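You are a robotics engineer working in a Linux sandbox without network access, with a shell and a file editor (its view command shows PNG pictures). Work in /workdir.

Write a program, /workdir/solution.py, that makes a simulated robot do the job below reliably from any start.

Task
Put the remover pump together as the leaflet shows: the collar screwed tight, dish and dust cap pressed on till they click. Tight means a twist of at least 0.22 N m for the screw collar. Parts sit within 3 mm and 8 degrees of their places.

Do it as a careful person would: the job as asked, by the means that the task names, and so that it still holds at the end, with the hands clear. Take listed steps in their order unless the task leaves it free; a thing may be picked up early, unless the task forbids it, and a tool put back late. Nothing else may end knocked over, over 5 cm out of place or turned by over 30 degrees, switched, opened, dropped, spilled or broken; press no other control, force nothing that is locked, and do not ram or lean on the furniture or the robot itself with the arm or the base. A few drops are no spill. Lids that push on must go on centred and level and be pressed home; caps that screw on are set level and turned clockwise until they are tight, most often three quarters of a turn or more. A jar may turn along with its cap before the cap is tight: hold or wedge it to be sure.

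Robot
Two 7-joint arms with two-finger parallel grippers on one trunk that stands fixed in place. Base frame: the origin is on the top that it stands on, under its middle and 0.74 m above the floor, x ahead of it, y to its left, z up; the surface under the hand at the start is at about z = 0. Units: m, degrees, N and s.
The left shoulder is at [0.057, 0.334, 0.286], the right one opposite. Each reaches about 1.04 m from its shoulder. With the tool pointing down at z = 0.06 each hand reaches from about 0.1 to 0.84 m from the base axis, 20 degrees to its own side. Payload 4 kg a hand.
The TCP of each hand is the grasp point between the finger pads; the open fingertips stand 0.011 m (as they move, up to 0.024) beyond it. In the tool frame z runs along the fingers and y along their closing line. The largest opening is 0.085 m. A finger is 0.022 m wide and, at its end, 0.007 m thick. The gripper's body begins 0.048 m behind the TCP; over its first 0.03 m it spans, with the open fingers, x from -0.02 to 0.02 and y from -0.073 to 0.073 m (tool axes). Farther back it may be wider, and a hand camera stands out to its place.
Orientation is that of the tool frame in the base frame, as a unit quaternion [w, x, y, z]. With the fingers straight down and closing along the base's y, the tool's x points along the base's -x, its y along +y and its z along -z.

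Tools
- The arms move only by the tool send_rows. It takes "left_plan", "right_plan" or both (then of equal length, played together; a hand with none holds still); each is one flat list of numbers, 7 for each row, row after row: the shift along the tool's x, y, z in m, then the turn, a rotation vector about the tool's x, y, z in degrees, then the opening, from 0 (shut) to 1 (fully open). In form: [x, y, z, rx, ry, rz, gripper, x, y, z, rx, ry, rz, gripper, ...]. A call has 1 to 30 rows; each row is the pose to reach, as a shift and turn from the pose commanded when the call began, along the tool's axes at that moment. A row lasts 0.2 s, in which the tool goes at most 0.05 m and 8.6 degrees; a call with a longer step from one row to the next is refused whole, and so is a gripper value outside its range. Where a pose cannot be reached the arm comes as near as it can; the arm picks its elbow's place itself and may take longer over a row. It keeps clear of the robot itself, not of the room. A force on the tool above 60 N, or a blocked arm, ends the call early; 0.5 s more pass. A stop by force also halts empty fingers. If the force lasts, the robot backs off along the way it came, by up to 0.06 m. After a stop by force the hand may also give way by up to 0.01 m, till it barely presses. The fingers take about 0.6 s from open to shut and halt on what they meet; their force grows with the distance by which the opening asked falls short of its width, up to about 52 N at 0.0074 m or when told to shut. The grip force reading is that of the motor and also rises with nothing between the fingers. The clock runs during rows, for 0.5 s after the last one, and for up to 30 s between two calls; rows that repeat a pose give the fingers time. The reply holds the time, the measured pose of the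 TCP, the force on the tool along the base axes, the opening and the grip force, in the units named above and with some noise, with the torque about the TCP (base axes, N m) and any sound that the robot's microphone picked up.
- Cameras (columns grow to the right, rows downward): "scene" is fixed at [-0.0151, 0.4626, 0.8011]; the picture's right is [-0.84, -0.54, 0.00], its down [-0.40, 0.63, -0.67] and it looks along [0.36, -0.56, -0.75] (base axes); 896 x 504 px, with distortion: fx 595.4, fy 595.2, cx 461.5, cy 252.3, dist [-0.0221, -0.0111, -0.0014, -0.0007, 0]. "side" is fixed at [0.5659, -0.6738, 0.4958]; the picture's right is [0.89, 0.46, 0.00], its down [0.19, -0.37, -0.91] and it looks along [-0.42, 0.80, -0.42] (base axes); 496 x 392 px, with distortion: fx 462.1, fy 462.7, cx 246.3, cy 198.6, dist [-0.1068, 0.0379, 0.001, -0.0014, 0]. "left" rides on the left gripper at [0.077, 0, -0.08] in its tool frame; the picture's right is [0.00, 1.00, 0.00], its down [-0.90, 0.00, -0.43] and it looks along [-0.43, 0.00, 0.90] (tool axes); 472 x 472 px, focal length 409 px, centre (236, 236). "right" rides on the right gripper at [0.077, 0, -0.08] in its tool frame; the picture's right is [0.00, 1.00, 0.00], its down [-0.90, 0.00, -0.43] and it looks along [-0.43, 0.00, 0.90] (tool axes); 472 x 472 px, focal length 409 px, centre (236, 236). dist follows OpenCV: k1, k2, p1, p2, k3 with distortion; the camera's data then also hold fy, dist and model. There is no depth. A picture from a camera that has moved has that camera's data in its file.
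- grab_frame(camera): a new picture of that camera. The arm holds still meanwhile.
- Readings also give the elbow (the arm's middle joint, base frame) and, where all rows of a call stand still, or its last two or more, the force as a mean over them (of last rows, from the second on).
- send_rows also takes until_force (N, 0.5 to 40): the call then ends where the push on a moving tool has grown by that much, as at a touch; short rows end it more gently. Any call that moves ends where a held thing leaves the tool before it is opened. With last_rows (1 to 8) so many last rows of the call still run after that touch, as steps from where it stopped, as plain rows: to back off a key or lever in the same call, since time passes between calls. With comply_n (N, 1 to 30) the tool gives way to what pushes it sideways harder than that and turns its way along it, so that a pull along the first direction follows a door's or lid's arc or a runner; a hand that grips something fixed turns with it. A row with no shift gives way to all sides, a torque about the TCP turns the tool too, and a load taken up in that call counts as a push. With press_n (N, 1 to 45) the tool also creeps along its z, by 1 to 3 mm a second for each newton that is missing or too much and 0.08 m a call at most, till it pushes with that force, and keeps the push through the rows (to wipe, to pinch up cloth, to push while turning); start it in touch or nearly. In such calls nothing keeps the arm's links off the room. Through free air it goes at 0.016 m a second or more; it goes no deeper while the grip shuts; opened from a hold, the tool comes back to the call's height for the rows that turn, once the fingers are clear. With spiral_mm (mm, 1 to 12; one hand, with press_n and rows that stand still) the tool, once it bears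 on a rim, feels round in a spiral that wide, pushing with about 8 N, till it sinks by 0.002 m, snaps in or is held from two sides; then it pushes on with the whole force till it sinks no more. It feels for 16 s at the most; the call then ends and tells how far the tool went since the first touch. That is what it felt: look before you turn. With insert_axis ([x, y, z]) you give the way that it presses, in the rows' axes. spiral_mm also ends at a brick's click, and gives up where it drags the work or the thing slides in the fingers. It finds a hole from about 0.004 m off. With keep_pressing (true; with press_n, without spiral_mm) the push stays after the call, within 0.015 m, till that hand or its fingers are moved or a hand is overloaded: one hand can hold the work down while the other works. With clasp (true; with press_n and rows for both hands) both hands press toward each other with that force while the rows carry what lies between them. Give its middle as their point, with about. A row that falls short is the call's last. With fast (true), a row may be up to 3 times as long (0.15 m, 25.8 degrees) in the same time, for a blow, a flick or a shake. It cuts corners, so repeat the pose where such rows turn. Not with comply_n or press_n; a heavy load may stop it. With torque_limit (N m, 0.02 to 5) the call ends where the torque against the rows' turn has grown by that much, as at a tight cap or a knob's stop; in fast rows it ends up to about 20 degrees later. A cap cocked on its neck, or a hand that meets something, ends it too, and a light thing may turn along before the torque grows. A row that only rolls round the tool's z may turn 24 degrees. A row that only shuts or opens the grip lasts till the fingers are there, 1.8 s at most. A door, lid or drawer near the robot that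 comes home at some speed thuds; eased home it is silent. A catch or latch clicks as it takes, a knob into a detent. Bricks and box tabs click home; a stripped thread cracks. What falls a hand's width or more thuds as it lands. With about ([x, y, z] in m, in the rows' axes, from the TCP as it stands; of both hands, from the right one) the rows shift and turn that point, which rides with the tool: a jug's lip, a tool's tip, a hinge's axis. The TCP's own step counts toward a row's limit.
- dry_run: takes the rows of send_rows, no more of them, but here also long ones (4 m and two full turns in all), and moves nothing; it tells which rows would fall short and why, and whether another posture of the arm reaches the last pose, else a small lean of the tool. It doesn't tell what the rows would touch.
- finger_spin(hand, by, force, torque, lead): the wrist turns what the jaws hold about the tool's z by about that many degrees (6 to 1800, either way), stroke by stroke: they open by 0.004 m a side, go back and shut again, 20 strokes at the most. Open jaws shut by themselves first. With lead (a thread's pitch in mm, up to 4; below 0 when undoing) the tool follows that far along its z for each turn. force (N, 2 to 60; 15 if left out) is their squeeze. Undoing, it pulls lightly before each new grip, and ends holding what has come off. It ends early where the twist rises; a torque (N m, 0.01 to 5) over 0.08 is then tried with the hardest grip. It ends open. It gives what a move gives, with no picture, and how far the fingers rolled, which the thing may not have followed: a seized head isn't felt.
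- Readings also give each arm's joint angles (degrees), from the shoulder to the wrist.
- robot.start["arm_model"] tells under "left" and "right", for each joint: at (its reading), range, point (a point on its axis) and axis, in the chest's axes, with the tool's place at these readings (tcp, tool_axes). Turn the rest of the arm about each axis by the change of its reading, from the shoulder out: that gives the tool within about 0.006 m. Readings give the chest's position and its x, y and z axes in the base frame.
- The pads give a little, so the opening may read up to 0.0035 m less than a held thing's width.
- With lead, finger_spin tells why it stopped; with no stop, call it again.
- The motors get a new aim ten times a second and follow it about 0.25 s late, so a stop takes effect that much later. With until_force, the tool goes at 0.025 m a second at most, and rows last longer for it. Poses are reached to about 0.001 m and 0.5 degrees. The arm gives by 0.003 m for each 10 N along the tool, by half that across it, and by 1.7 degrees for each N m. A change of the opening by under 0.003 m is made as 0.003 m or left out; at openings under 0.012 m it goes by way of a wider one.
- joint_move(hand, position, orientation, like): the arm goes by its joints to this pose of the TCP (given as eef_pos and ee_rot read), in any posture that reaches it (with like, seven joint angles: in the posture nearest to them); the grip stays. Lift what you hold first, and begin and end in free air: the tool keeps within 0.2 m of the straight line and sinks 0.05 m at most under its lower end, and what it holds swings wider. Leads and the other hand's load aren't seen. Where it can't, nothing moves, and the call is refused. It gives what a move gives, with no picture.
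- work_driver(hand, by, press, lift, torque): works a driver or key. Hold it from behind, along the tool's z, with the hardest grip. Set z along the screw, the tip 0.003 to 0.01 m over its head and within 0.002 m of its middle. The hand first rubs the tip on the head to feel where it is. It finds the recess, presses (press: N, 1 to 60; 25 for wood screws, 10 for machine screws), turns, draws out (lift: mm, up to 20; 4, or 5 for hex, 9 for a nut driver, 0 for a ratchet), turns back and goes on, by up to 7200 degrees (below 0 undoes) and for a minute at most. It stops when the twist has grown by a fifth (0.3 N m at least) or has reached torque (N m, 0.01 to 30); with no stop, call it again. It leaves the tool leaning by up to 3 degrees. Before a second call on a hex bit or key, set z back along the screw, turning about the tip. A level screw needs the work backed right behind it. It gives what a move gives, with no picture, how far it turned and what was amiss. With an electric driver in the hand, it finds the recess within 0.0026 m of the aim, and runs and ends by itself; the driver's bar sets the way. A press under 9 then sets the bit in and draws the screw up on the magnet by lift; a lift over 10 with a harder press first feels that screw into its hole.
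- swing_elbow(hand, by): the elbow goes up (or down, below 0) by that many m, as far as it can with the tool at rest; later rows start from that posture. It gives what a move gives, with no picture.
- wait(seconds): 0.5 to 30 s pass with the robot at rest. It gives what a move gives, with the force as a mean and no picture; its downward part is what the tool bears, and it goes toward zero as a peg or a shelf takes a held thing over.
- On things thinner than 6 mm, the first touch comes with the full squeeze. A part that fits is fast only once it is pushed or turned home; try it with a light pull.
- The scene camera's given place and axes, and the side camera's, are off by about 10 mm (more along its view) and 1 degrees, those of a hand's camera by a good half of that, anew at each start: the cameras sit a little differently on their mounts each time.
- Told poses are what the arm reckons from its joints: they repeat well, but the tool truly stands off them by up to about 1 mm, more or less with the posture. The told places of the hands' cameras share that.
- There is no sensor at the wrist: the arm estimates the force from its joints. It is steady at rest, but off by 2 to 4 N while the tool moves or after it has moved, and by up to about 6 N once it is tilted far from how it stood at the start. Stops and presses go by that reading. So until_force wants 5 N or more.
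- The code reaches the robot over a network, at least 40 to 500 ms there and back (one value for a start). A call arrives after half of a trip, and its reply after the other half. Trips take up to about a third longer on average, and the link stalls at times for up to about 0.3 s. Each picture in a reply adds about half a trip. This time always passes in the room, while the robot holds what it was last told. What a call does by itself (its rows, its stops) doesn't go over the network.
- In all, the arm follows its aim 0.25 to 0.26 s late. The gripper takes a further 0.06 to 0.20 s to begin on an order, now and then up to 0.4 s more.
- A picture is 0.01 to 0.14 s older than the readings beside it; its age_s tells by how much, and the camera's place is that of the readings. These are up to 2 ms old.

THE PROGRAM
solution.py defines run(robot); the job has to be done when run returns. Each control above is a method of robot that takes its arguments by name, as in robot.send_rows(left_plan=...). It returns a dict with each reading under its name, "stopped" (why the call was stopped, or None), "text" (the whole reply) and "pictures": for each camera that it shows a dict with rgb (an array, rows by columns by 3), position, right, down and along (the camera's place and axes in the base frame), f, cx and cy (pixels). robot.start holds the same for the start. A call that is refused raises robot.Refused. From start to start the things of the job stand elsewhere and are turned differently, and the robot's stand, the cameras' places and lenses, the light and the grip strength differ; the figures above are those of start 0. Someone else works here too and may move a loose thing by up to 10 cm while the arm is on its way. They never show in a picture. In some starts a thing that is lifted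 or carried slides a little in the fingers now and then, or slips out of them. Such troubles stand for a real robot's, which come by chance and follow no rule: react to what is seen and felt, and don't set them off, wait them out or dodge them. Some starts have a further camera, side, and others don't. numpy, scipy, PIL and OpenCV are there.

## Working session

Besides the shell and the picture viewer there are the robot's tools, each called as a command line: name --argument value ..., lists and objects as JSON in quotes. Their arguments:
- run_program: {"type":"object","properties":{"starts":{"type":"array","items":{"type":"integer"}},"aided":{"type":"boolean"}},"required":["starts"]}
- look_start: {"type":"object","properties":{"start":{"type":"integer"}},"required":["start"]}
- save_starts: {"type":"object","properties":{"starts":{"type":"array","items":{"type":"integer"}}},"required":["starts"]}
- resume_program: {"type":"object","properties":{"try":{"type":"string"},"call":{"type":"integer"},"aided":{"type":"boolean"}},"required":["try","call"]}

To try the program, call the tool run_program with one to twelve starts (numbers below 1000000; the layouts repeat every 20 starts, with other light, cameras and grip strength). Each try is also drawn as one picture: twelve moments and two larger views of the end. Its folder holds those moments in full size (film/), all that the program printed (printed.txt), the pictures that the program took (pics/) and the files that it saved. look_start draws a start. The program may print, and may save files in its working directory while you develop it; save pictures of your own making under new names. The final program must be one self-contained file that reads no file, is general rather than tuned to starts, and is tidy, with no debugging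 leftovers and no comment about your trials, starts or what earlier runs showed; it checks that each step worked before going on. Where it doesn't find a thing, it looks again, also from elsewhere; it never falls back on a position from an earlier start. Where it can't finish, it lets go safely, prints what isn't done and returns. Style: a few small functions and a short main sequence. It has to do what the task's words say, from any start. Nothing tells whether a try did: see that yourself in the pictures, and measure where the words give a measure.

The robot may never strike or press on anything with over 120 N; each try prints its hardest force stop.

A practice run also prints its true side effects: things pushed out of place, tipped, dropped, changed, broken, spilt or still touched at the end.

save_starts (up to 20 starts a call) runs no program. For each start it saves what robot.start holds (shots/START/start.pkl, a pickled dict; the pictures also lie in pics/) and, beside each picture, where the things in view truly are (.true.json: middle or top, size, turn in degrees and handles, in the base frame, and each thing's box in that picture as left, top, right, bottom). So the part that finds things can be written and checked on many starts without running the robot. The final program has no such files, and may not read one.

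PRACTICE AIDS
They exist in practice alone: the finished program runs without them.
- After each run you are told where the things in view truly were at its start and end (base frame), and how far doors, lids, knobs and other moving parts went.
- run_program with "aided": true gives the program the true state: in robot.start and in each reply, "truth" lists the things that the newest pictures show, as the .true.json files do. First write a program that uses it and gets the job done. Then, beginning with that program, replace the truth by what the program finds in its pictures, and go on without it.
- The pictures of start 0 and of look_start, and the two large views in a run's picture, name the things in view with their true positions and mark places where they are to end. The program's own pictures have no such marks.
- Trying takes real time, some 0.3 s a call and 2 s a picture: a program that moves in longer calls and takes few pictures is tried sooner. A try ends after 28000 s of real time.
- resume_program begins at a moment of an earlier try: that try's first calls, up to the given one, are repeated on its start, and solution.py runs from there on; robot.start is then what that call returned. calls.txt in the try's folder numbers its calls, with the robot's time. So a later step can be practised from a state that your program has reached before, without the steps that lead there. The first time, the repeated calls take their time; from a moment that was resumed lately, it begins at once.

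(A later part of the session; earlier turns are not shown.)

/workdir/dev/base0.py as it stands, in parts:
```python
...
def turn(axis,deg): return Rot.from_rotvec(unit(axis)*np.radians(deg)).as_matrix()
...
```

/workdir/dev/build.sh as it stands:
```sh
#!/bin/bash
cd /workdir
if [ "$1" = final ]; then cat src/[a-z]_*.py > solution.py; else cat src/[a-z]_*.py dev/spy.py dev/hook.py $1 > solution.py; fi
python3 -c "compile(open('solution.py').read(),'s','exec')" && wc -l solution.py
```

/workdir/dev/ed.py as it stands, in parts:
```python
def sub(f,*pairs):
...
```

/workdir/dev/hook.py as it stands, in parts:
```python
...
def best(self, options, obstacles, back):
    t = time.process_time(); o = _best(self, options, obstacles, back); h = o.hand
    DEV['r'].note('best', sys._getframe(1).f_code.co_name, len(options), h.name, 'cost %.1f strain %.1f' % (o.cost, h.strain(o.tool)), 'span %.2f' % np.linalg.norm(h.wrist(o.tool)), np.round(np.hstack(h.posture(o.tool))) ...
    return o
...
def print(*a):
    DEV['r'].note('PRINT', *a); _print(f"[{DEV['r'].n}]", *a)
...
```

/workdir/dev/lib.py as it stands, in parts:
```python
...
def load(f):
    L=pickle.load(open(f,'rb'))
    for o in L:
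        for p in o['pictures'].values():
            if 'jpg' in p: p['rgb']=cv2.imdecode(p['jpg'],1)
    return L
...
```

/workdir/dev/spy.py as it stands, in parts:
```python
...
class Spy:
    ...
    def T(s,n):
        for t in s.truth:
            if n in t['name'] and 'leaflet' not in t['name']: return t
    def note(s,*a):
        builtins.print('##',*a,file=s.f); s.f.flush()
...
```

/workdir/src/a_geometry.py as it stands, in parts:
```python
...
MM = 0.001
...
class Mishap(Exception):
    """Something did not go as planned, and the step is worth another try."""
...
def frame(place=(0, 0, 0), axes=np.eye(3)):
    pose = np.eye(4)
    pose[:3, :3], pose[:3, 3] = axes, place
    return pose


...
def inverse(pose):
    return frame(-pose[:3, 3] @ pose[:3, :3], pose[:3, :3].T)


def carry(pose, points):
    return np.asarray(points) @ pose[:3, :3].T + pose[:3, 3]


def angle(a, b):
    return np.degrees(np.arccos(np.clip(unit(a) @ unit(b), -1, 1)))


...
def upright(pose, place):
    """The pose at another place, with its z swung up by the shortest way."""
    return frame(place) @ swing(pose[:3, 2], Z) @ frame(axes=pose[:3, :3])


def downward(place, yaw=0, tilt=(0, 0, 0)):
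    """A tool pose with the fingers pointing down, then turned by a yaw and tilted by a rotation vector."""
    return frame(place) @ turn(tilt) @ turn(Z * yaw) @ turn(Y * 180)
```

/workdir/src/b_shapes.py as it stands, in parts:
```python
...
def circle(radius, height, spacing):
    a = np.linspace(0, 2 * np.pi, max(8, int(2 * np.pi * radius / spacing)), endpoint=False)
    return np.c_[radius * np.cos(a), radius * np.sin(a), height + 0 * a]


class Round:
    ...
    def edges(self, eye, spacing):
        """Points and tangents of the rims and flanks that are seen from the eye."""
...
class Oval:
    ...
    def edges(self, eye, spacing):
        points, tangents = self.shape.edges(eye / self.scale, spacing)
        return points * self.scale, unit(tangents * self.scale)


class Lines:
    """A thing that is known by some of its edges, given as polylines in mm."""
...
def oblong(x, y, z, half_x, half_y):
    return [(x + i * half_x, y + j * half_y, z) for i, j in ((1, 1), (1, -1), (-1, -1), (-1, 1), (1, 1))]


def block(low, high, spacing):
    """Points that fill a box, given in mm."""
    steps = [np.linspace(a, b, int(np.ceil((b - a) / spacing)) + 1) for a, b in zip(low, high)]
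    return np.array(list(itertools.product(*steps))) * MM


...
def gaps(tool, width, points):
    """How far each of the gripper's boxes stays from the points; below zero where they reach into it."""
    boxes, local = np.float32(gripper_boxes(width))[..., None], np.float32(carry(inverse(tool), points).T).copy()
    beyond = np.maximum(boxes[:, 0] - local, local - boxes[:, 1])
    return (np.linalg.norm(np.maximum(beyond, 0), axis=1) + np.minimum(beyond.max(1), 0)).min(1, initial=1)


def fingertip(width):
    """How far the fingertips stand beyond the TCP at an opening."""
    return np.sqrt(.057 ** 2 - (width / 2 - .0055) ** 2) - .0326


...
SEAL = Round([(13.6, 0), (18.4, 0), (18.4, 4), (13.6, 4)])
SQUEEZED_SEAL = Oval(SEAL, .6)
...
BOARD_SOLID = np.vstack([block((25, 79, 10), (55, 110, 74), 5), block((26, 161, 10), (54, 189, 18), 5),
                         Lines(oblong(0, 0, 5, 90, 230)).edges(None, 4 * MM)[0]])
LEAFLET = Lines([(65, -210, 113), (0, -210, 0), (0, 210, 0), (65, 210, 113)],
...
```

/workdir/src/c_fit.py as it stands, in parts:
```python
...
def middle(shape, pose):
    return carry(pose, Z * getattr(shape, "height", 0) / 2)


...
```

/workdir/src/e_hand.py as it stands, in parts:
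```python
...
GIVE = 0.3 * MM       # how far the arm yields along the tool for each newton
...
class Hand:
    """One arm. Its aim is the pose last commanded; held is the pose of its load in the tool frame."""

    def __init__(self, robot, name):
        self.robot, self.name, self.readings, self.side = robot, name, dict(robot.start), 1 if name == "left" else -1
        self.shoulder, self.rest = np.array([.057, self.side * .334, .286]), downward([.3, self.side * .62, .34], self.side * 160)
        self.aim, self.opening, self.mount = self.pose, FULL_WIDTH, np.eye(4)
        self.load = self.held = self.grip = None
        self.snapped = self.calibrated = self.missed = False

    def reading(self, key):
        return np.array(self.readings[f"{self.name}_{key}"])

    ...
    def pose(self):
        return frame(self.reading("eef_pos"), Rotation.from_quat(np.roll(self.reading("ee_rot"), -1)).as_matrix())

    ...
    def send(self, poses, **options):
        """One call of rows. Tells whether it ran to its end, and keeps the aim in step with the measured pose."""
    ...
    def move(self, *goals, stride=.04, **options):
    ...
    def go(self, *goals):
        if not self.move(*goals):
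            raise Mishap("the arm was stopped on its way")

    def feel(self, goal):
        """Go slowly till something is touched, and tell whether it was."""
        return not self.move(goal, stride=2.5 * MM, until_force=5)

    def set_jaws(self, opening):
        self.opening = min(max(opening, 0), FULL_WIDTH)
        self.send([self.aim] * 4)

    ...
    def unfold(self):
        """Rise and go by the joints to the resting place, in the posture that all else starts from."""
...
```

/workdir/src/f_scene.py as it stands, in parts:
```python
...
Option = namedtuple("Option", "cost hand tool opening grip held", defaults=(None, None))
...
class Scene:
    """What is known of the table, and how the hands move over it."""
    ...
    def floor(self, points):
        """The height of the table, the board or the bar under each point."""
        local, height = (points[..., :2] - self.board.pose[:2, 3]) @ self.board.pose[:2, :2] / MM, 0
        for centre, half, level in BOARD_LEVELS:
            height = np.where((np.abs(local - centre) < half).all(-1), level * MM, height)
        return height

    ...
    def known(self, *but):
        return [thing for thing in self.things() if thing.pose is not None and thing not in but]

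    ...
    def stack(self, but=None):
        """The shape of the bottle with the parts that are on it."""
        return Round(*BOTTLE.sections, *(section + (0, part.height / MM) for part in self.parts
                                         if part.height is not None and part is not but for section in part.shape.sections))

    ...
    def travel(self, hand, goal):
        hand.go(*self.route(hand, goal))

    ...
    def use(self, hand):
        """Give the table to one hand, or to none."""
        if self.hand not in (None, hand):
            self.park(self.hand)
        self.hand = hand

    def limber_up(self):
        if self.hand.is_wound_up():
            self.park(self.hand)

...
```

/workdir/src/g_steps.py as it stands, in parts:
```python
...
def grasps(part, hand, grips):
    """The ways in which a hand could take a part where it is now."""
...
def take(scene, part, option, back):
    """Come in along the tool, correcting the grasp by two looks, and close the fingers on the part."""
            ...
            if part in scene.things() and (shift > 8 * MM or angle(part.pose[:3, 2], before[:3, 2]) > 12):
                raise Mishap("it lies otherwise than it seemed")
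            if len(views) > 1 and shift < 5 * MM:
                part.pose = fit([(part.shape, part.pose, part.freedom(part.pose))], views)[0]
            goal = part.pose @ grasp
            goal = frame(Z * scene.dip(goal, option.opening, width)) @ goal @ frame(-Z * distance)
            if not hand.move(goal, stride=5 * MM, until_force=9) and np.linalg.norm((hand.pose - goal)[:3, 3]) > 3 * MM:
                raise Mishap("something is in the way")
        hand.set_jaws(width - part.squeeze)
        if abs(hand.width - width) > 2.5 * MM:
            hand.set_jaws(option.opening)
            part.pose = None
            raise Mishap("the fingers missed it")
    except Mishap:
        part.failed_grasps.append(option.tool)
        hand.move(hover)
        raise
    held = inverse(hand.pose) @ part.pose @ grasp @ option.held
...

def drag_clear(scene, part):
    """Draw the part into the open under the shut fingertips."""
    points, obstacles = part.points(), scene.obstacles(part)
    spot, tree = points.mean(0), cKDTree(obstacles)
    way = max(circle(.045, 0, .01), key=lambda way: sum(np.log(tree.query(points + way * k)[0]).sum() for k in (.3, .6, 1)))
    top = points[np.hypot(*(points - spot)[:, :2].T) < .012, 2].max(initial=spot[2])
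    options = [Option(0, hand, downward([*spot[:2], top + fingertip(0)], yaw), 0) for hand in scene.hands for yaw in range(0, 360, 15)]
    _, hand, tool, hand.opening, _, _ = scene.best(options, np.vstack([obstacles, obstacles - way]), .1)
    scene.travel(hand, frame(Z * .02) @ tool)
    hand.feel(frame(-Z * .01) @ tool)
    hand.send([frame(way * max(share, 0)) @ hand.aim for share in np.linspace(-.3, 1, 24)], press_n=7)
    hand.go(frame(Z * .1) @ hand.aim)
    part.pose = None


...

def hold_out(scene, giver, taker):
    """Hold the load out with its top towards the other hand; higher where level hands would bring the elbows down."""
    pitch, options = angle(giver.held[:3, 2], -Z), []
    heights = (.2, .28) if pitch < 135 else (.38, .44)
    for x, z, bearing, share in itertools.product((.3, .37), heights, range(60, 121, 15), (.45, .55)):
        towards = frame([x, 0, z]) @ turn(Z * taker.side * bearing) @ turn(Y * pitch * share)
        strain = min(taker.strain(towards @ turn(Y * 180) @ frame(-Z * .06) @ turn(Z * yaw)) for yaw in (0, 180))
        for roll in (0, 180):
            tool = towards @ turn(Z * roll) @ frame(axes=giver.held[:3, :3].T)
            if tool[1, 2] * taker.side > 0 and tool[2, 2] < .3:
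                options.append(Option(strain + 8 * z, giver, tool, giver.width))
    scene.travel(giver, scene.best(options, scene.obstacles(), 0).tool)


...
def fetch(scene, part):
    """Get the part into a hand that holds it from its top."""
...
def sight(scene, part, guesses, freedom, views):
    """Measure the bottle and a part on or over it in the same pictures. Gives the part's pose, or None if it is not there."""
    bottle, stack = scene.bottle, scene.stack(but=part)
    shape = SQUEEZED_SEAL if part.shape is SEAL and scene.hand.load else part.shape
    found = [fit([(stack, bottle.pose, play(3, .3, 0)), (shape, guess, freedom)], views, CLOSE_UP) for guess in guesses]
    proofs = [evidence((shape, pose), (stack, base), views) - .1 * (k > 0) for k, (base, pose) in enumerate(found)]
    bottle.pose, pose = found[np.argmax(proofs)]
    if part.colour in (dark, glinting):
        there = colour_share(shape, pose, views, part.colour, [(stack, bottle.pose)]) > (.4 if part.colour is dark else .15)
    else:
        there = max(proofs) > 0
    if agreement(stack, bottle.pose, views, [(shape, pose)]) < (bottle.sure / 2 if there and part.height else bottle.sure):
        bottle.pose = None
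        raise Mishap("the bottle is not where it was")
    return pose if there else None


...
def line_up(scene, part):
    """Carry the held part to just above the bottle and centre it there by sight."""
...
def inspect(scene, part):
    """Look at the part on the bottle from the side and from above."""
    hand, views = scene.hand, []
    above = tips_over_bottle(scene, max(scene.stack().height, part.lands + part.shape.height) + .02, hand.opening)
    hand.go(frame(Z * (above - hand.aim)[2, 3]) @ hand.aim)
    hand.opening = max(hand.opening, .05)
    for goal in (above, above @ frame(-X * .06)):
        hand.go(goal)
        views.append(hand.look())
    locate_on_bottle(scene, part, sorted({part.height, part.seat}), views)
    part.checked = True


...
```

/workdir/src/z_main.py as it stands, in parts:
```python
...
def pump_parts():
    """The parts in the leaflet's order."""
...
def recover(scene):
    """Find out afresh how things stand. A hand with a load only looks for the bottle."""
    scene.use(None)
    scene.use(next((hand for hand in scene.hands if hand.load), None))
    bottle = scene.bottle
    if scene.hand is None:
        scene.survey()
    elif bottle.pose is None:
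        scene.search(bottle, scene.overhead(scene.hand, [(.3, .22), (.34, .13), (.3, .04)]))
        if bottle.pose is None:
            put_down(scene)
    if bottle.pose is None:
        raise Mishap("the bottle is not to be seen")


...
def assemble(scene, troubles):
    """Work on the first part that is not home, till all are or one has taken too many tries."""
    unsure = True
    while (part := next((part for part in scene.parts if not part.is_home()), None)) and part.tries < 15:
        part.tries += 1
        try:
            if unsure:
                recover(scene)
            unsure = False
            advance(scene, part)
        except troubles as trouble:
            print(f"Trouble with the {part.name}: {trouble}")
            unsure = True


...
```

```bash
cd /workdir && diff -r keep/src_037 src
```

```text
diff -r keep/src_037/b_shapes.py src/b_shapes.py
47a48,62
> class Oval:
>     """A turned thing that is squashed along its y to a share of its width."""
> 
>     def __init__(self, shape, share):
>         self.shape, self.scale = shape, np.array([1, share, 1])
>         self.height, self.skin = shape.height, shape.skin * self.scale
> 
>     def hides(self, points, eye):
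>         return self.shape.hides(points / self.scale, eye / self.scale)
> 
>     def edges(self, eye, spacing):
>         points, tangents = self.shape.edges(eye / self.scale, spacing)
>         return points * self.scale, unit(tangents * self.scale)
> 
> 
101a117
> SQUEEZED_SEAL = Oval(SEAL, .6)
diff -r keep/src_037/c_fit.py src/c_fit.py
136,137c136,137
< def matches(shape, pose, views, others=(), read=None):
<     """For each point of a thing's outline, how well the picture has an edge there, or else what read makes of it."""
---
> def matches(shape, pose, views, others=()):
>     """For each point of a thing's outline, how well the picture has an edge there."""
141,143c141
<         if len(pixels) and read:
<             found.append(sample(np.float32(read(view)), pixels[None])[0])
<         elif len(pixels):
---
>         if len(pixels):
150a149,159
> 
> 
> def colour_share(shape, pose, views, colour, others=()):
>     """How much of a thing's surface has a colour, where nothing hides it."""
>     skin, found = carry(pose, shape.skin[::3]), [0]
>     for view in views:
>         seen = view.shows(skin)
>         for other, where in ((shape, pose), *others):
>             seen &= ~other.hides(carry(inverse(where), skin), carry(inverse(where), view.pose[:3, 3]))
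>         found += list(sample(np.float32(colour(view)), view.project(skin)[None])[0, seen])
>     return np.mean(found)
diff -r keep/src_037/e_hand.py src/e_hand.py
85c85
<         if self.load and self.width < self.opening + 1.5 * MM:
---
>         if self.load and self.reading("grip_force") < 1:
diff -r keep/src_037/f_scene.py src/f_scene.py
108,112c108
<         coloured = []
<         for view in views:
<             skin = carry(pose, thing.bare.skin[::3])
<             seen = view.shows(skin) & ~thing.shape.hides(thing.bare.skin[::3], carry(inverse(pose), view.pose[:3, 3]))
<             coloured += list(sample(np.float32(thing.colour(view)), view.project(skin)[None])[0, seen])
---
>         coloured = colour_share(thing.bare, pose, views, thing.colour, [(thing.shape, pose)])
116c112
<         odds = min(sum(coloured) / (.8 * len(coloured) + 1), 1) ** 2 * np.clip(1.2 - 2 * taken, 0, 1) * np.exp(-outside.sum() / .2)
---
>         odds = min(coloured / .8, 1) ** 2 * np.clip(1.2 - 2 * taken, 0, 1) * np.exp(-outside.sum() / .2)
diff -r keep/src_037/g_steps.py src/g_steps.py
150,151c150,152
<     found = [fit([(stack, bottle.pose, play(3, .3, 0)), (part.shape, guess, freedom)], views, CLOSE_UP) for guess in guesses]
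<     proofs = [evidence((part.shape, pose), (stack, base), views) - .1 * (k > 0) for k, (base, pose) in enumerate(found)]
---
>     shape = SQUEEZED_SEAL if part.shape is SEAL and scene.hand.load else part.shape
>     found = [fit([(stack, bottle.pose, play(3, .3, 0)), (shape, guess, freedom)], views, CLOSE_UP) for guess in guesses]
>     proofs = [evidence((shape, pose), (stack, base), views) - .1 * (k > 0) for k, (base, pose) in enumerate(found)]
153,155c154,158
<     glints = matches(part.shape, pose, views, [(stack, bottle.pose)], glinting).mean() > .1
<     there = glints if part.colour is glinting else max(proofs) > 0
<     if agreement(stack, bottle.pose, views, [(part.shape, pose)]) < (bottle.sure / 2 if there and part.height else bottle.sure):
---
>     if part.colour in (dark, glinting):
>         there = colour_share(shape, pose, views, part.colour, [(stack, bottle.pose)]) > (.4 if part.colour is dark else .15)
>     else:
>         there = max(proofs) > 0
>     if agreement(stack, bottle.pose, views, [(shape, pose)]) < (bottle.sure / 2 if there and part.height else bottle.sure):
diff -r keep/src_037/z_main.py src/z_main.py
8c8
<         Part("seal", SEAL, dark, (0, 18), [Grip(0, 3, 10, 2.5, 13.2)], lands=80, seat=78, squeeze=3, slack=8, finish=push_home),
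---
>         Part("seal", SEAL, dark, (0, 18), [Grip(0, 4, 21, 6.5)], lands=83, seat=78, squeeze=0, slack=25, finish=push_home),
```

```bash
cd /workdir && cat dev/ed.py && cp keep/src_037/b_shapes.py src/b_shapes.py && cp keep/src_037/z_main.py src/z_main.py && python3 - <<'E'
exec(open('/workdir/dev/ed.py').read())
sub('b_shapes.py', '''                         Lines(oblong(0, 0, 5, 90, 230)).edges(None, 4 * MM)[0]])''', '''                         Lines(oblong(0, 0, 5, 90, 230), oblong(-40, 90, 11, 7, 22)).edges(None, 4 * MM)[0]])''')
sub('e_hand.py', '''    """One arm. Its aim is the pose last commanded; held is the pose of its load in the tool frame."""''',
'''    """One arm. Its aim is the pose last commanded; held is the pose of its load in the tool frame.

    It is threaded from when a finger goes through a ring till that ring is known to be off it.
    """''',
'self.snapped = self.calibrated = self.missed = False', 'self.snapped = self.calibrated = self.missed = self.threaded = False')
sub('g_steps.py',
'''    shape = SQUEEZED_SEAL if part.shape is SEAL and scene.hand.load else part.shape
''', '',
'bottle, stack = scene.bottle, scene.stack(but=part)', 'bottle, stack, shape = scene.bottle, scene.stack(but=part), part.shape',
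'''        hand.set_jaws(width - part.squeeze)
''', '''        hand.threaded = option.grip.offset > 0
        hand.set_jaws(width - part.squeeze)
''',
('def drag_clear(', 'def hold_out('), '''def way_out(scene, part, length):
    """The level shift that takes a part farthest from the things around it."""
    points, tree = part.points(), cKDTree(scene.obstacles(part))
    return max(circle(length, 0, length / 4), key=lambda way: sum(np.log(tree.query(points + way * k)[0]).sum() for k in (.3, .6, 1)))


def drag_clear(scene, part):
    """Draw the part into the open under the shut fingertips."""
    points, obstacles, way = part.points(), scene.obstacles(part), way_out(scene, part, .045)
    spot = points.mean(0)
    top = points[np.hypot(*(points - spot)[:, :2].T) < .012, 2].max(initial=spot[2])
    options = [Option(0, hand, downward([*spot[:2], top + fingertip(0)], yaw), 0) for hand in scene.hands for yaw in range(0, 360, 15)]
    _, hand, tool, hand.opening, _, _ = scene.best(options, np.vstack([obstacles, obstacles - way]), .1)
    scene.travel(hand, frame(Z * .02) @ tool)
    hand.feel(frame(-Z * .01) @ tool)
    hand.send([frame(way * max(share, 0)) @ hand.aim for share in np.linspace(-.3, 1, 24)], press_n=7)


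def hook_clear(scene, ring):
    """Draw a ring into the open by a finger in its hole, following the floor without bearing on it."""
    obstacles, way = scene.obstacles(ring), way_out(scene, ring, .027)
    spot = ring.points().mean(0) + way * .05
    spot[2] = scene.floor(spot + way * .7) + .7 * MM + fingertip(.018)
    tools = [downward(spot, yaw) @ frame(Y * side * .0125) for yaw in range(0, 360, 15) for side in (1, -1)]
    options = [Option((angle((tool[:3, 3] - spot), way) / 20) ** 2, hand, tool, .018) for hand in scene.hands for tool in tools]
    _, hand, tool, hand.opening, _, _ = scene.best(options, np.vstack([obstacles, obstacles - way]), .1)
    scene.travel(hand, frame(Z * .025) @ tool)
    for start, end in ((0, .25), (.25, .5), (.5, 1)):
        touched = hand.feel(frame(way * start) @ tool)
        rise = Z * touched * (hand.reading("force")[2] * GIVE + MM)
        hand.move(frame(rise) @ hand.aim, frame(rise + way * (end - start)) @ hand.aim, stride=4 * MM)


def pick(scene, part):
    """Take a part off the table with the hand that suits it best. One that lies awkwardly is only drawn clear."""
    options, obstacles, choice = [], scene.obstacles(part), None
    for option in (option for hand in scene.hands for option in grasps(part, hand, part.grips) if option.tool[2, 2] < -.75):
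        dip = scene.dip(option.tool, option.opening, option.grip.width * MM) / (option.grip.depth * MM)
        repeats = sum(np.linalg.norm((option.tool - tool)[:3, 2:] * (.04, 1)) < 9 * MM for tool in part.failed_grasps)
        drawbacks = 20 * dip ** 2 + 2 * repeats ** 3 + (angle(option.tool[:3, 2], -Z) / 25) ** 2 + (option.hand is not scene.hand) / 2
        if dip < .6:
            options.append(option._replace(cost=option.cost + drawbacks))
    with contextlib.suppress(Mishap):
        choice = scene.best(options, obstacles, .13)
    hemmed = choice is None or gaps(choice.tool, choice.opening, obstacles).min() < -3 * MM * part.drags
    leaning = part.shape is SEAL and (abs(part.pose[2, 2]) < .99 or len(part.failed_grasps) > 1 + 2 * part.drags)
    if (hemmed or leaning) and part.points()[:, 2].min() < .03:
        part.drags += 1
        (hook_clear if part.shape is SEAL else drag_clear)(scene, part)
        part.pose = None
        raise Mishap("it lay awkwardly, and was drawn clear")
    if choice is None:
        raise Mishap("no hand can reach it")
    take(scene, part, choice, .13)
    choice.hand.move(frame(Z * .012) @ choice.hand.aim, stride=2 * MM)


def go_over_free_spot(scene, leans=(0,)):
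    """Go to where the board has room for the tool at these leans. Gives those poses, with the fingertips on the board."""
    hand, obstacles = scene.hand, scene.obstacles()
    spots = carry(scene.board.pose, block((-60, -200, 10), (60, 200, 10), 20))
    rooms, tip = cKDTree(obstacles[obstacles[:, 2] > .01]).query(spots + Z * .02)[0] + MM, frame(Z * fingertip(hand.width))
    sways = [tip @ turn(Y * lean) @ inverse(tip) for lean in leans]
    options = []
    for k, yaw in itertools.product(np.argsort(-rooms)[:24], range(0, 360, 45)):
        tool = downward(spots[k], yaw) @ inverse(tip)
        gap = min(gaps(tool @ sway, .02, obstacles)[8:].min() for sway in sways)
        options.append(Option(.3 / rooms[k] + .1 / max(gap, MM), hand, tool, hand.width + .02))
    tool = scene.best(options, obstacles, .13).tool
    scene.travel(hand, frame(Z * .11) @ tool)
    return [tool @ sway for sway in sways]


def put_down(scene):
    """Lay the held part on a free spot of the board."""
    hand, [tool] = scene.hand, go_over_free_spot(scene)
    hand.feel(frame(-Z * 3 * MM) @ tool)
    hand.load.pose = None
    hand.load = None
    hand.set_jaws(hand.width + .015)
    hand.go(frame(Z * .11) @ tool)


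def wipe_off(scene):
    """Rock the fingertips on a free spot of the board, which strips off a ring that clings to one of them."""
    hand = scene.hand
    hand.threaded = False
    for tool in go_over_free_spot(scene, (20, -20)):
        hand.go(frame(Z * .012) @ tool)
        hand.set_jaws(.018)
        hand.feel(tool)
        hand.go(frame(Z * .012) @ tool)


''',
'''    part.checked = True
''', '''    part.checked, hand.threaded = True, False
''')
sub('z_main.py', '''    scene.use(None)
    scene.use(next(''', '''    if any(hand.threaded and not hand.load for hand in scene.hands):
        wipe_off(scene)
    scene.use(None)
    scene.use(next(''', 'part.tries < 15', 'part.tries < 24')
E
dev/build.sh final; cat dev/x11.py dev/x12.py
```

```text
def sub(f,*pairs):
    f='/workdir/src/'+f
    s=open(f).read()
    for a,b in zip(pairs[::2],pairs[1::2]):
        if isinstance(a,tuple):
            i=s.index(a[0]); j=s.index(a[1],i) if a[1] else len(s); s=s[:i]+b+s[j:]
        else:
            assert s.count(a)==1,(f,a,s.count(a)); s=s.replace(a,b)
    open(f,'w').write(s)
1300 solution.py


def lay(scene, part, pitch):
    pick(scene, part)
    giver, taker = scene.hands[::scene.hand.side]
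    options = [Option(0, giver, downward([.33, 0, .25], yaw, X * -giver.side * pitch / 2 * (.98)), giver.width) for yaw in (90, -90)]
    scene.travel(giver, scene.best(options, scene.obstacles(), 0).tool)
    part.pose = giver.pose @ giver.held
    obstacles = np.vstack([scene.obstacles(), carry(giver.pose, gripper_points(giver.width, 5))])
    options = [o._replace(cost=o.cost * 2) for o in grasps(part, taker, [g for g in part.grips if g.pitch == pitch])]
    take(scene, part, scene.best(options, obstacles, .09), .09)
    giver.load = None
    giver.set_jaws(giver.width + .02)
    giver.go(giver.aim @ frame(-Z * .07))
    scene.use(taker)
    put_down(scene)

def _run(robot):
    scene = Scene(robot, pump_parts())
    for hand in scene.hands:
        hand.unfold()
    recover(scene)
    P = {p.name: p for p in scene.parts}
    k = int(abs(robot.start['left_eef_pos'][0]) * 1e4) % 2
    for name, pitch in [[('cap', 90), ('dish', 180), ('collar', 180)], [('collar', 90), ('cap', 180), ('dish', 180)]][k]:
        part = P[name]
        try:
            lay(scene, part, pitch)
        except Mishap as e:
            print('LAY FAILED', name, pitch, e)
            if any(h.load for h in scene.hands):
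                recover(scene); put_down(scene)
        for _ in range(4):
            try:
                recover(scene)
                print(name, 'true tilt', robot.T(name) and robot.T(name)['tilt'], 'seen', part.pose is not None and round(angle(part.pose[:3, 2], Z)))
                scene.limber_up()
                fetch(scene, part)
                scene.limber_up()
                line_up(scene, part)
                put_down(scene)
                print('OK', name, pitch)
                break
            except Mishap as e:
                print('trouble', name, pitch, e)
        recover(scene)


_line_up, _seen, _rng = line_up, set(), np.random.default_rng()
def line_up(scene, part):
    if part.name not in _seen:
        _seen.add(part.name)
        d, a = _rng.choice([.008, .014, .02, .03, .05, .09]), _rng.uniform(0, 6.28)
        scene.bottle.pose = frame([d * np.cos(a), d * np.sin(a), 0]) @ scene.bottle.pose
        print('SHIFT', part.name, d, round(np.degrees(a)))
    _line_up(scene, part)
_whole, _lay = _run, None
```

```bash
cd /workdir && python3 - <<'E'
exec(open('/workdir/dev/ed.py').read())
sub('g_steps.py', ('def pick(', 'def go_over_free_spot('), '''def best_grasp(scene, part):
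    """The best way for either hand to take a part from where it lies, or None."""
    options = []
    for option in (option for hand in scene.hands for option in grasps(part, hand, part.grips) if option.tool[2, 2] < -.75):
        dip = scene.dip(option.tool, option.opening, option.grip.width * MM) / (option.grip.depth * MM)
        repeats = sum(np.linalg.norm((option.tool - tool)[:3, 2:] * (.04, 1)) < 9 * MM for tool in part.failed_grasps)
        drawbacks = 20 * dip ** 2 + 2 * repeats ** 3 + (angle(option.tool[:3, 2], -Z) / 25) ** 2 + (option.hand is not scene.hand) / 2
        if dip < .6:
            options.append(option._replace(cost=option.cost + drawbacks))
    with contextlib.suppress(Mishap):
        return scene.best(options, scene.obstacles(part), .13)


def pick(scene, part):
    """Take a part and lift it gently. One that lies awkwardly on the floor is only drawn clear."""
    leaning = part.shape is SEAL and (abs(part.pose[2, 2]) < .99 or len(part.failed_grasps) > 1 + 2 * part.drags)
    low = part.points()[:, 2].min() < .03
    option = None if leaning and low else best_grasp(scene, part)
    if low and (option is None or gaps(option.tool, option.opening, scene.obstacles(part)).min() < -3 * MM * part.drags):
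        part.drags += 1
        (hook_clear if part.shape is SEAL else drag_clear)(scene, part)
        part.pose = None
        raise Mishap("it lay awkwardly, and was drawn clear")
    if option is None:
        raise Mishap("no hand can reach it")
    take(scene, part, option, .13)
    option.hand.move(frame(Z * .012) @ option.hand.aim, stride=2 * MM)


''')
E
cat > dev/x17.py <<'E'

CYCLES = 8
def _run(robot):
    r = robot; scene = Scene(robot, pump_parts()); part = scene.parts[0]; rng = np.random.default_rng(); out = open('cycles.txt', 'w')
    def log(*a): builtins.print(f'[{r.n}]', *a, file=out); out.flush(); r.note('LOG', *a)
    last = {}
    _l = Hand.look
    def look(self):
        v = _l(self); t = r.T('seal')
        if t: last['t'] = t
        return v
    Hand.look = look
    def tru():
        t = last.pop('t', None)
        return t and (np.round(carry(inverse(scene.board.pose), t['centre']) * 1e3).astype(int).tolist(), min(t['tilt'], 180 - t['tilt']))
    def seen():
        return part.pose is not None and (np.round(carry(inverse(scene.board.pose), middle(SEAL, part.pose)) * 1e3).astype(int).tolist(), round(angle(part.pose[:3, 2], Z)))
    for h in scene.hands: h.unfold()
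    for k in range(CYCLES + 1):
        part.drags, part.failed_grasps, part.not_at = 0, [], []
        for tries in range(1, 11):
            try:
                recover(scene); log('  true', tru(), 'seen', seen(), 'board', np.round(scene.board.pose[:2, 3] * 1e3).tolist())
                scene.limber_up(); fetch(scene, part); scene.limber_up(); line_up(scene, part); log('OK', tries); break
            except (Mishap, r.Refused) as e: log('  trouble', e)
        else: log('FAIL'); return
        if k == CYCLES: return
        h = scene.hand
        for _ in range(200):
            kind = rng.choice(['bar', 'edge', 'near', 'thing'], p=[.35, .15, .15, .35])
            if kind == 'bar': p = np.array([-40 + rng.uniform(-22, 22), 90 + rng.uniform(-36, 36), 26])
            if kind == 'edge': p = np.array([90 + rng.uniform(0, 14), rng.uniform(-200, 200), 20]) if rng.random() < .5 else np.array([rng.uniform(-80, 80), rng.choice([-1, 1]) * (230 + rng.uniform(0, 14)), 20])
            if kind == 'near': p = np.array([-90 - rng.uniform(0, 14), rng.uniform(-120, 120), 20])
            if kind == 'thing':
                t = rng.choice([t for t in scene.known() if t.solid is None]); a = rng.uniform(0, 6.3)
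                p = carry(inverse(scene.board.pose), middle(t.shape, t.pose)) * 1e3; d = t.shape.radius * 1e3 + rng.uniform(8, 22); p = np.array([p[0] + d * np.cos(a), p[1] + d * np.sin(a), t.points()[:, 2].max() * 1e3 + 8])
            c = carry(scene.board.pose, p * MM)
            options = [Option(0, h, frame(c) @ turn(Z * yaw) @ frame(-c) @ upright(h.aim @ h.held, c) @ inverse(h.held), .018) for yaw in range(0, 360, 30)]
            try: o = scene.best(options, scene.obstacles(), .1)
            except Mishap: continue
            if gaps(o.tool, .018, scene.obstacles()).min() > .004: break
        log('DROP', kind, np.round(p).tolist(), t.name if kind == 'thing' else '')
        with contextlib.suppress(Mishap): scene.travel(h, o.tool)
        h.load = part.pose = None; h.set_jaws(.018)
E
dev/build.sh dev/x17.py
```

```text
1463 solution.py
```

run_program --starts '[312,316,317]' --aided true

```text
start 312: the program ran to its end; ended at 455 s after 188 calls; force stops 0; side effects: none; picture: runs/044_start312/film.png
truly, at the start (base frame, m): neck seal middle [0.246, 0.009, 0.02], turned -96.0 degrees; pump barrel middle [0.377, -0.006, 0.016], turned 106.0 degrees; coil spring middle [0.291, 0.054, 0.024], turned 152.0 degrees; pump plunger middle [0.261, 0.16, 0.016], turned -170.0 degrees; screw collar middle [0.325, -0.166, 0.025], turned 83.0 degrees; pump dish middle [0.242, -0.06, 0.018], turned -167.0 degrees; dust cap middle [0.385, -0.21, 0.02], turned -15.0 degrees; remover pump leaflet middle [0.545, -0.123, 0.133], turned -96.0 degrees; ribbon reel middle [0.533, -0.436, 0.015], turned -6.0 degrees; pump bottle middle [0.316, -0.089, 0.051], turned -96.0 degrees; small work board middle [0.276, -0.085, 0.037], turned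 -96.0 degrees; ribbon reel middle [0.478, -0.561, 0.015], turned -6.0 degrees
truly, at the end (base frame, m): neck seal middle [0.259, 0.004, 0.018], turned -98.0 degrees; pump barrel middle [0.377, -0.007, 0.016], turned 105.0 degrees; coil spring middle [0.291, 0.054, 0.024], turned 152.0 degrees; pump plunger middle [0.261, 0.16, 0.016], turned -170.0 degrees; screw collar middle [0.325, -0.166, 0.025], turned 83.0 degrees; pump dish middle [0.242, -0.06, 0.018], turned -167.0 degrees; dust cap middle [0.385, -0.21, 0.02], turned -15.0 degrees; small work board middle [0.276, -0.085, 0.037], turned -96.0 degrees; pump bottle middle [0.316, -0.089, 0.051], turned -96.0 degrees; remover pump leaflet middle [0.545, -0.123, 0.133], turned -96.0 degrees; ribbon reel middle [0.478, -0.561, 0.015], turned -6.0 degrees; hand towel middle [0.16, -0.972, 0.15], its own corners [[0.01, -1.173, 0.142], [0.019, -1.173, 0.148], [0.023, -1.176, 0.154], [0.018, -1.157, 0.16]], 26% lying open; ribbon reel middle [0.533, -0.436, 0.015], turned -6.0 degrees
truly, parts that move: pink box lid turns from 90 (shut) to 0 (open) degrees: 0 at the start, 0 to 0 on the way, 0 at the end

start 316: the program ran to its end; ended at 614 s after 307 calls; force stops 0; side effects: none; picture: runs/044_start316/film.png
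truly, at the start (base frame, m): neck seal middle [0.251, 0.131, 0.02], turned -88.0 degrees; pump barrel middle [0.387, -0.142, 0.019], turned -31.0 degrees; coil spring middle [0.283, 0.008, 0.024], turned 13.0 degrees; pump plunger middle [0.279, 0.307, 0.016], turned -84.0 degrees; screw collar middle [0.396, -0.022, 0.022], turned 111.0 degrees; pump dish middle [0.256, -0.049, 0.018], turned -88.0 degrees; dust cap middle [0.297, -0.177, 0.03], turned 95.0 degrees; remover pump leaflet middle [0.554, 0.106, 0.133], turned -86.0 degrees; pump bottle middle [0.334, 0.044, 0.051], turned -88.0 degrees; small work board middle [0.294, 0.043, 0.037], turned -88.0 degrees; ribbon reel middle [0.602, -0.265, 0.015], turned 2.0 degrees; ribbon reel middle [0.567, -0.397, 0.015], turned 2.0 degrees; wrapping paper pack middle [0.567, 0.484, 0.016], turned -85.0 degrees
truly, at the end (base frame, m): neck seal middle [0.391, 0.038, 0.008], turned -121.0 degrees; pump barrel middle [0.387, -0.142, 0.019], turned -31.0 degrees; coil spring middle [0.283, 0.008, 0.024], turned 13.0 degrees; pump plunger middle [0.279, 0.307, 0.016], turned -84.0 degrees; screw collar middle [0.396, -0.022, 0.022], turned 111.0 degrees; pump dish middle [0.256, -0.049, 0.018], turned -88.0 degrees; dust cap middle [0.297, -0.177, 0.03], turned 95.0 degrees; pump bottle middle [0.334, 0.044, 0.051], turned -88.0 degrees; small work board middle [0.294, 0.043, 0.037], turned -88.0 degrees; remover pump leaflet middle [0.554, 0.106, 0.133], turned -86.0 degrees; purple shorts middle [0.257, 0.59, 0.038], its own corners (two of the hem, then the upper outer ends) [[0.248, 0.544, 0.005], [0.378, 0.559, 0.005], [0.372, 0.663, 0.01], [0.223, 0.682, 0.006]], the middle of its top edge [0.331, 0.614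, 0.005], 18% lying open; washing tub middle [0.277, 0.597, 0.043], turned 2.0 degrees; ribbon reel middle [0.602, -0.265, 0.015], turned 2.0 degrees; wrapping paper pack middle [0.567, 0.484, 0.016], turned -85.0 degrees

start 317: the program ran to its end; ended at 1181 s after 624 calls; force stops 0; side effects: rp seal is still touched; picture: runs/044_start317/film.png
truly, at the start (base frame, m): neck seal middle [0.188, 0.067, 0.02], turned -95.0 degrees; pump barrel middle [0.341, 0.002, 0.011], turned 148.0 degrees; coil spring middle [0.335, 0.094, 0.007], turned -99.0 degrees; pump plunger middle [0.275, 0.237, 0.006], turned 37.0 degrees; screw collar middle [0.288, -0.115, 0.025], turned -30.0 degrees; pump dish middle [0.165, -0.296, 0.008], turned 81.0 degrees; dust cap middle [0.262, -0.199, 0.03], turned 37.0 degrees; remover pump leaflet middle [0.49, -0.048, 0.133], turned -95.0 degrees; pump bottle middle [0.261, -0.029, 0.051], turned -95.0 degrees; small work board middle [0.221, -0.026, 0.037], turned -95.0 degrees; wrapping paper pack middle [0.544, 0.379, 0.016], turned -92.0 degrees; ribbon reel middle [0.489, -0.369, 0.015], turned -5.0 degrees; ribbon reel middle [0.439, -0.495, 0.015], turned -5.0 degrees
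truly, at the end (base frame, m): neck seal middle [0.261, -0.03, 0.102], turned -91.0 degrees; pump barrel middle [0.341, 0.002, 0.011], turned 148.0 degrees; coil spring middle [0.335, 0.094, 0.007], turned -99.0 degrees; pump plunger middle [0.275, 0.237, 0.006], turned 37.0 degrees; screw collar middle [0.291, -0.112, 0.025], turned -29.0 degrees; pump dish middle [0.165, -0.296, 0.008], turned 81.0 degrees; dust cap middle [0.262, -0.199, 0.03], turned 37.0 degrees; pump bottle middle [0.261, -0.029, 0.051], turned -95.0 degrees; small work board middle [0.221, -0.026, 0.037], turned -95.0 degrees; remover pump leaflet middle [0.49, -0.048, 0.133], turned -95.0 degrees; ribbon reel middle [0.439, -0.495, 0.015], turned -5.0 degrees; hand towel middle [0.135, -0.917, 0.15], its own corners [[-0.008, -1.123, 0.142], [0.0, -1.122, 0.148], [0.005, -1.126, 0.154], [-0.001, -1.107, 0.16]], 26% lying open; ribbon reel middle [0.489, -0.369, 0.015], turned -5.0 degrees
```

```bash
cd /workdir; for d in runs/044_*; do echo $d; cat $d/cycles.txt | sed 's/, / /g; s/ board.*//' | cut -c1-110; cat $d/printed.txt; done
```

```text
runs/044_start312
[29]   true ([-40 90 20] 0) seen ([-40 90 20] 0)
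[38]   trouble the fingers missed it
[41]   trouble the arm was stopped on its way
[59]   true ([-40 90 20] 0) seen ([-40 90 20] 0)
[67]   trouble it slipped out of the fingers
[74]   trouble the arm was stopped on its way
[89]   true ([-38 86 20] 0) seen ([-38 86 20] 0)
[97]   trouble it slipped out of the fingers
[104]   trouble the arm was stopped on its way
[122]   true ([-36 88 20] 0) seen ([-36 88 20] 0)
[131]   trouble the fingers missed it
[138]   trouble the arm was stopped on its way
[156]   true ([-39 89 20] 0) seen ([-39 89 20] 0)
[164]   trouble it lay awkwardly and was drawn clear
[179]   true ([-28 89 18] 20) seen ([-28 90 18] 19)
[188]   trouble it lay awkwardly and was drawn clear
[188] FAIL
runs/044_start316
[29]   true ([-40 89 20] 0) seen ([-40 89 20] 0)
[41] OK 1
[42] DROP thing [84.0 -4.0 99.0] bottle
[70]   true ([85 -9 12] 0) seen ([84 -10 12] 0)
[79]   trouble the fingers missed it
[107]   true ([88 -11 11] 21) seen ([88 -12 10] 20)
[116]   trouble it lay awkwardly and was drawn clear
[131]   true ([91 -10 11] 29) seen ([90 -9 10] 28)
[140]   trouble it lay awkwardly and was drawn clear
[155]   true ([91 -10 10] 26) seen ([92 -9 9] 26)
[164]   trouble it lay awkwardly and was drawn clear
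[179]   true ([92 -10 9] 25) seen ([93 -10 8] 25)
[188]   trouble it lay awkwardly and was drawn clear
[203]   true ([95 -9 9] 23) seen ([94 -9 8] 19)
[211]   trouble it lay awkwardly and was drawn clear
[227]   true ([94 -9 9] 22) seen ([95 -9 8] 23)
[235]   trouble it lay awkwardly and was drawn clear
[251]   true ([95 -8 9] 22) seen ([95 -9 8] 23)
[259]   trouble it lay awkwardly and was drawn clear
[275]   true ([95 -9 9] 22) seen ([95 -8 8] 22)
[283]   trouble it lay awkwardly and was drawn clear
[299]   true ([96 -9 8] 21) seen ([95 -9 7] 19)
[307]   trouble it lay awkwardly and was drawn clear
[307] FAIL
runs/044_start317
[29]   true ([-40 89 20] 0) seen ([-40 89 20] 0)
[41] OK 1
[42] DROP near [-97.0 5.0 20.0] 
[70]   true ([-94 6 9] 24) seen ([-94 5 8] 23)
[80]   trouble it lay awkwardly and was drawn clear
[96]   true ([-108 8 6] 14) seen False
[96]   trouble it is not to be seen
[110]   true ([-108 8 6] 14) seen ([-108 9 6] 17)
[124]   trouble it lay awkwardly and was drawn clear
[140]   true ([-114 7 2] 0) seen ([-115 7 2] 0)
[146]   trouble it is not where it was
[161]   true ([-114 7 2] 0) seen ([-114 7 2] 0)
[176] OK 5
[177] DROP bar [-56.0 123.0 26.0] 
[208]   true ([-59 122 16] 13) seen ([-59 123 16] 15)
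[216]   trouble it lay awkwardly and was drawn clear
[232]   true ([-47 145 12] 0) seen ([-47 146 12] 0)
[244] OK 2
[245] DROP thing [39.0 -198.0 58.0] cap
[276]   true ([36 -218 12] 0) seen ([35 -218 12] 0)
[290] OK 1
[291] DROP near [-93.0 79.0 20.0] 
[319]   true ([-93 78 10] 25) seen ([-93 79 8] 23)
[327]   trouble it lay awkwardly and was drawn clear
[343]   true ([-106 78 7] 15) seen False
[343]   trouble it is not to be seen
[357]   true ([-106 78 7] 15) seen ([-106 78 7] 15)
[365]   trouble it lay awkwardly and was drawn clear
[384]   true None seen ([-129 81 2] 0)
[398] OK 4
[399] DROP thing [54.0 -114.0 49.0] collar
[427]   true ([56 -112 25] 49) seen False
[427]   trouble it is not to be seen
[441]   true ([56 -113 25] 49) seen False
[441]   trouble it is not to be seen
[455]   true ([56 -113 25] 49) seen ([55 -112 18] 17)
[465]   trouble it lay awkwardly and was drawn clear
[481]   true ([31 -114 12] 0) seen ([31 -114 12] 0)
[494] OK 4
[495] DROP near [-102.0 -74.0 20.0] 
[523]   true ([-43 -99 12] 0) seen ([-43 -99 12] 0)
[536] OK 1
[537] DROP thing [127.0 116.0 21.0] spring
[565]   true ([-43 -99 12] 0) seen ([-43 -99 12] 0)
[580] OK 1
[581] DROP bar [-37.0 88.0 26.0] 
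[609]   true ([-44 -99 12] 0) seen ([-45 -98 12] 0)
[624] OK 1
```

```bash
cd /workdir && dev/t runs/044_start312 29 42 210; echo ...; dev/t runs/044_start312 59 75 210
```

```text
...awk: fatal: cannot open file `/workdir/runs/runs/044_start312/trace.txt' for reading: No such file or directory
awk: fatal: cannot open file `/workdir/runs/runs/044_start312/trace.txt' for reading: No such file or directory
```

```bash
cd /workdir && dev/t runs/044_start316 70 80 210; echo ...; dev/t runs/044_start316 251 260 210
```

```text
...awk: fatal: cannot open file `/workdir/runs/runs/044_start316/trace.txt' for reading: No such file or directory
awk: fatal: cannot open file `/workdir/runs/runs/044_start316/trace.txt' for reading: No such file or directory
```

```bash
cd /workdir && dev/t 044_start312 30 42 210; echo ...; dev/t 044_start312 60 75 210
```

```text
## best best_grasp 84 right cost 0.0 strain 0.0 span 0.39 [0.0 0.0 0.0 -173.0 -88.0] gaps [8 16 27 35 8 26 35 35 26 39 33] 0 0.1s
31 r p=[248.2 -5.1 172.9] F=[1.2 0.8 -0.6] w=18.5/0.1  
## measure seal [245.6 8.9 18.0] tilt 0.0 moved [-0.3 0.1 -0.0] agr 0.71  err=[-0.4 -0.1 0.0] tt=0 
33 r p=[246.5 -4.4 87.4] F=[-0.1 0.0 -1.1] w=18.5/0.0 {uf: 9} 
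## measure seal [245.8 9.1 18.1] tilt 0.0 moved [0.2 0.2 0.0] agr 0.69  err=[-0.2 0.1 0.1] tt=0 
## take seal [245.7 9.0 18.0] tilt 0.0 moved [-0.0 -0.1 -0.0] agr 0.75  err=[-0.3 0.0 0.0] tt=0 
35 r p=[246.9 -3.4 43.1] F=[0.9 -0.7 0.3] w=18.5/0.1 {uf: 9} 
36 r p=[247.2 -3.5 45.4] F=[-0.2 -0.4 4.1] w=6.7/0.4  
37 r p=[247.1 -3.6 45.5] F=[-0.4 0.6 -0.5] w=17.8/0.0  
38 r p=[246.9 -4.7 172.2] F=[-0.3 -0.2 -1.0] w=17.8/0.0  
## LOG   trouble the fingers missed it
## best go_over_free_spot 192 right cost 6.0 strain 5.7 span 0.27 [0.0 0.0 0.0 -225.0 -90.0] gaps [7 24 40 48 8 25 35 38 46 75 71] None 0.2s
40 r p=[312.3 -290.6 143.7] F=[0.7 0.5 -0.3] w=17.8/0.1  
41 r p=[309.0 -286.8 87.3] F=[1.3 0.0 0.2] w=17.8/0.1  ['right hand out of reach approached as far as the arm can: row 2 (row 2: joint 4 at its end (1 is at the shoulder); short by 0.01 m and 2.0 degrees)']
## LOG   trouble the arm was stopped on its way
42 r p=[299.4 -620.9 339.8] F=[1.0 0.6 -1.0] w=17.8/0.0  
...
## best best_grasp 84 right cost 0.0 strain 0.2 span 0.41 [0.0 0.0 0.0 -45.0 40.0] gaps [8 19 15 19 8 26 35 39 25 41 77] 0 0.1s
61 r p=[255.5 18.4 173.3] F=[0.8 -0.1 -0.6] w=17.8/0.2  
## measure seal [245.7 8.5 18.0] tilt 0.0 moved [-0.1 -0.5 0.0] agr 0.71  err=[-0.3 -0.5 0.0] tt=0 
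63 r p=[254.6 18.2 88.3] F=[0.3 0.3 -0.1] w=17.8/0.1 {uf: 9} 
## measure seal [245.7 8.7 18.0] tilt 0.0 moved [-0.0 0.2 0.0] agr 0.68  err=[-0.3 -0.3 0.0] tt=0 
## take seal [245.7 8.7 18.0] tilt 0.0 moved [-0.0 -0.0 0.0] agr 0.74  err=[-0.3 -0.3 0.0] tt=0 
65 r p=[255.2 18.6 42.9] F=[0.2 1.1 -1.4] w=17.8/0.1 {uf: 9} 
66 r p=[255.4 18.6 43.2] F=[0.7 1.2 -0.7] w=9.6/20.3  
67 r p=[255.1 18.5 55.0] F=[0.1 0.6 -0.9] w=3.7/0.1  [': the held thing left the tool
## LOG   trouble it slipped out of the fingers
## best go_over_free_spot 192 right cost 6.0 strain 5.5 span 0.27 [0.0 0.0 0.0 -45.0 90.0] gaps [11 24 39 44 9 24 39 47 46 76 78] None 0.2s
69 r p=[312.4 -290.9 144.1] F=[0.7 1.1 -0.3] w=6.7/0.1  
70 r p=[318.3 -295.4 44.4] F=[-0.5 0.9 -0.3] w=6.7/0.0  
71 r p=[318.5 -295.4 44.6] F=[-0.5 1.6 -0.4] w=17.8/0.1  
72 r p=[319.3 -296.8 35.8] F=[0.7 2.0 0.3] w=17.8/0.1 {uf: 5} [": FORCE
73 r p=[318.4 -295.9 44.9] F=[-0.1 0.8 -0.7] w=17.8/0.2  
74 r p=[309.9 -287.6 45.0] F=[0.9 0.6 -1.1] w=17.8/0.1  ['right hand out of reach approached as far as the arm can: row 4 (row 4: joint 4 at its end (1 is at the shoulder); short by 0.002 m and 3.0 degrees)']
## LOG   trouble the arm was stopped on its way
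75 r p=[298.0 -620.5 339.3] F=[0.9 0.7 -0.2] w=17.8/0.0  
```

```bash
cd /workdir && dev/t 044_start316 71 80 210; echo ...; dev/t 044_start316 252 260 210
```

```text
## best best_grasp 70 right cost 1.1 strain 0.2 span 0.54 [3.0 12.0 0.0 -16.0 86.0] gaps [6 23 23 16 4 10 10 6 21 24 16] 0 0.1s
72 r p=[413.8 40.8 162.0] F=[-0.1 -1.0 -0.3] w=18.5/0.0  
## measure seal [378.7 36.5 10.0] tilt 0.0 moved [0.1 -0.4 -0.0] agr 0.69  err=[-0.3 -0.5 -0.0] tt=0 
74 r p=[395.3 46.2 79.6] F=[-1.9 0.0 -0.1] w=18.5/0.1 {uf: 9} 
## measure seal [378.5 36.4 9.9] tilt 0.0 moved [-0.2 -0.2 -0.0] agr 0.39  err=[-0.5 -0.6 -0.1] tt=0 
## take seal [378.7 36.5 9.9] tilt 0.0 moved [0.2 0.1 -0.0] agr 0.58  err=[-0.3 -0.5 -0.1] tt=0 
76 r p=[386.4 48.2 34.0] F=[1.0 -2.0 -0.8] w=18.5/0.0 {uf: 9} 
77 r p=[386.7 48.6 35.6] F=[0.2 1.3 3.0] w=7.3/1.2  
78 r p=[386.2 48.2 34.9] F=[-0.3 1.5 1.7] w=17.9/0.1  
79 r p=[412.6 41.7 160.8] F=[-0.7 -0.6 0.8] w=17.9/0.1  
## LOG   trouble the fingers missed it
## best go_over_free_spot 192 right cost 6.2 strain 0.1 span 0.60 [0.0 0.0 0.0 0.0 71.0] gaps [7 25 41 40 19 30 43 49 59 60 93] None 0.2s
...
## best hook_clear 96 right cost 9.2 strain 0.2 span 0.51 [0.0 0.0 0.0 -15.0 81.0] gaps [3 14 28 20 -1 14 10 9 12 6 -2] None 0.2s
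253 r p=[395.1 50.3 49.8] F=[-0.3 0.5 0.4] w=17.9/0.0  
254 r p=[394.0 50.2 33.6] F=[-0.9 -0.3 2.1] w=17.9/0.5 {uf: 5} [": FORCE
255 r p=[400.4 51.0 34.8] F=[0.3 -0.3 -1.1] w=17.9/0.0  
256 r p=[400.7 51.9 29.0] F=[-0.2 0.8 1.0] w=17.9/0.4 {uf: 5} [": FORCE
257 r p=[407.6 53.3 30.2] F=[-0.9 0.7 0.6] w=17.9/0.1  
258 r p=[407.6 53.8 29.3] F=[0.1 -0.8 1.0] w=17.9/0.1 {uf: 5} [": FORCE
259 r p=[419.9 56.7 30.1] F=[-1.1 -0.8 0.2] w=17.9/0.1  
## LOG   trouble it lay awkwardly and was drawn clear
260 r p=[312.6 -545.3 322.4] F=[0.5 0.5 1.8] w=17.9/0.0  
```

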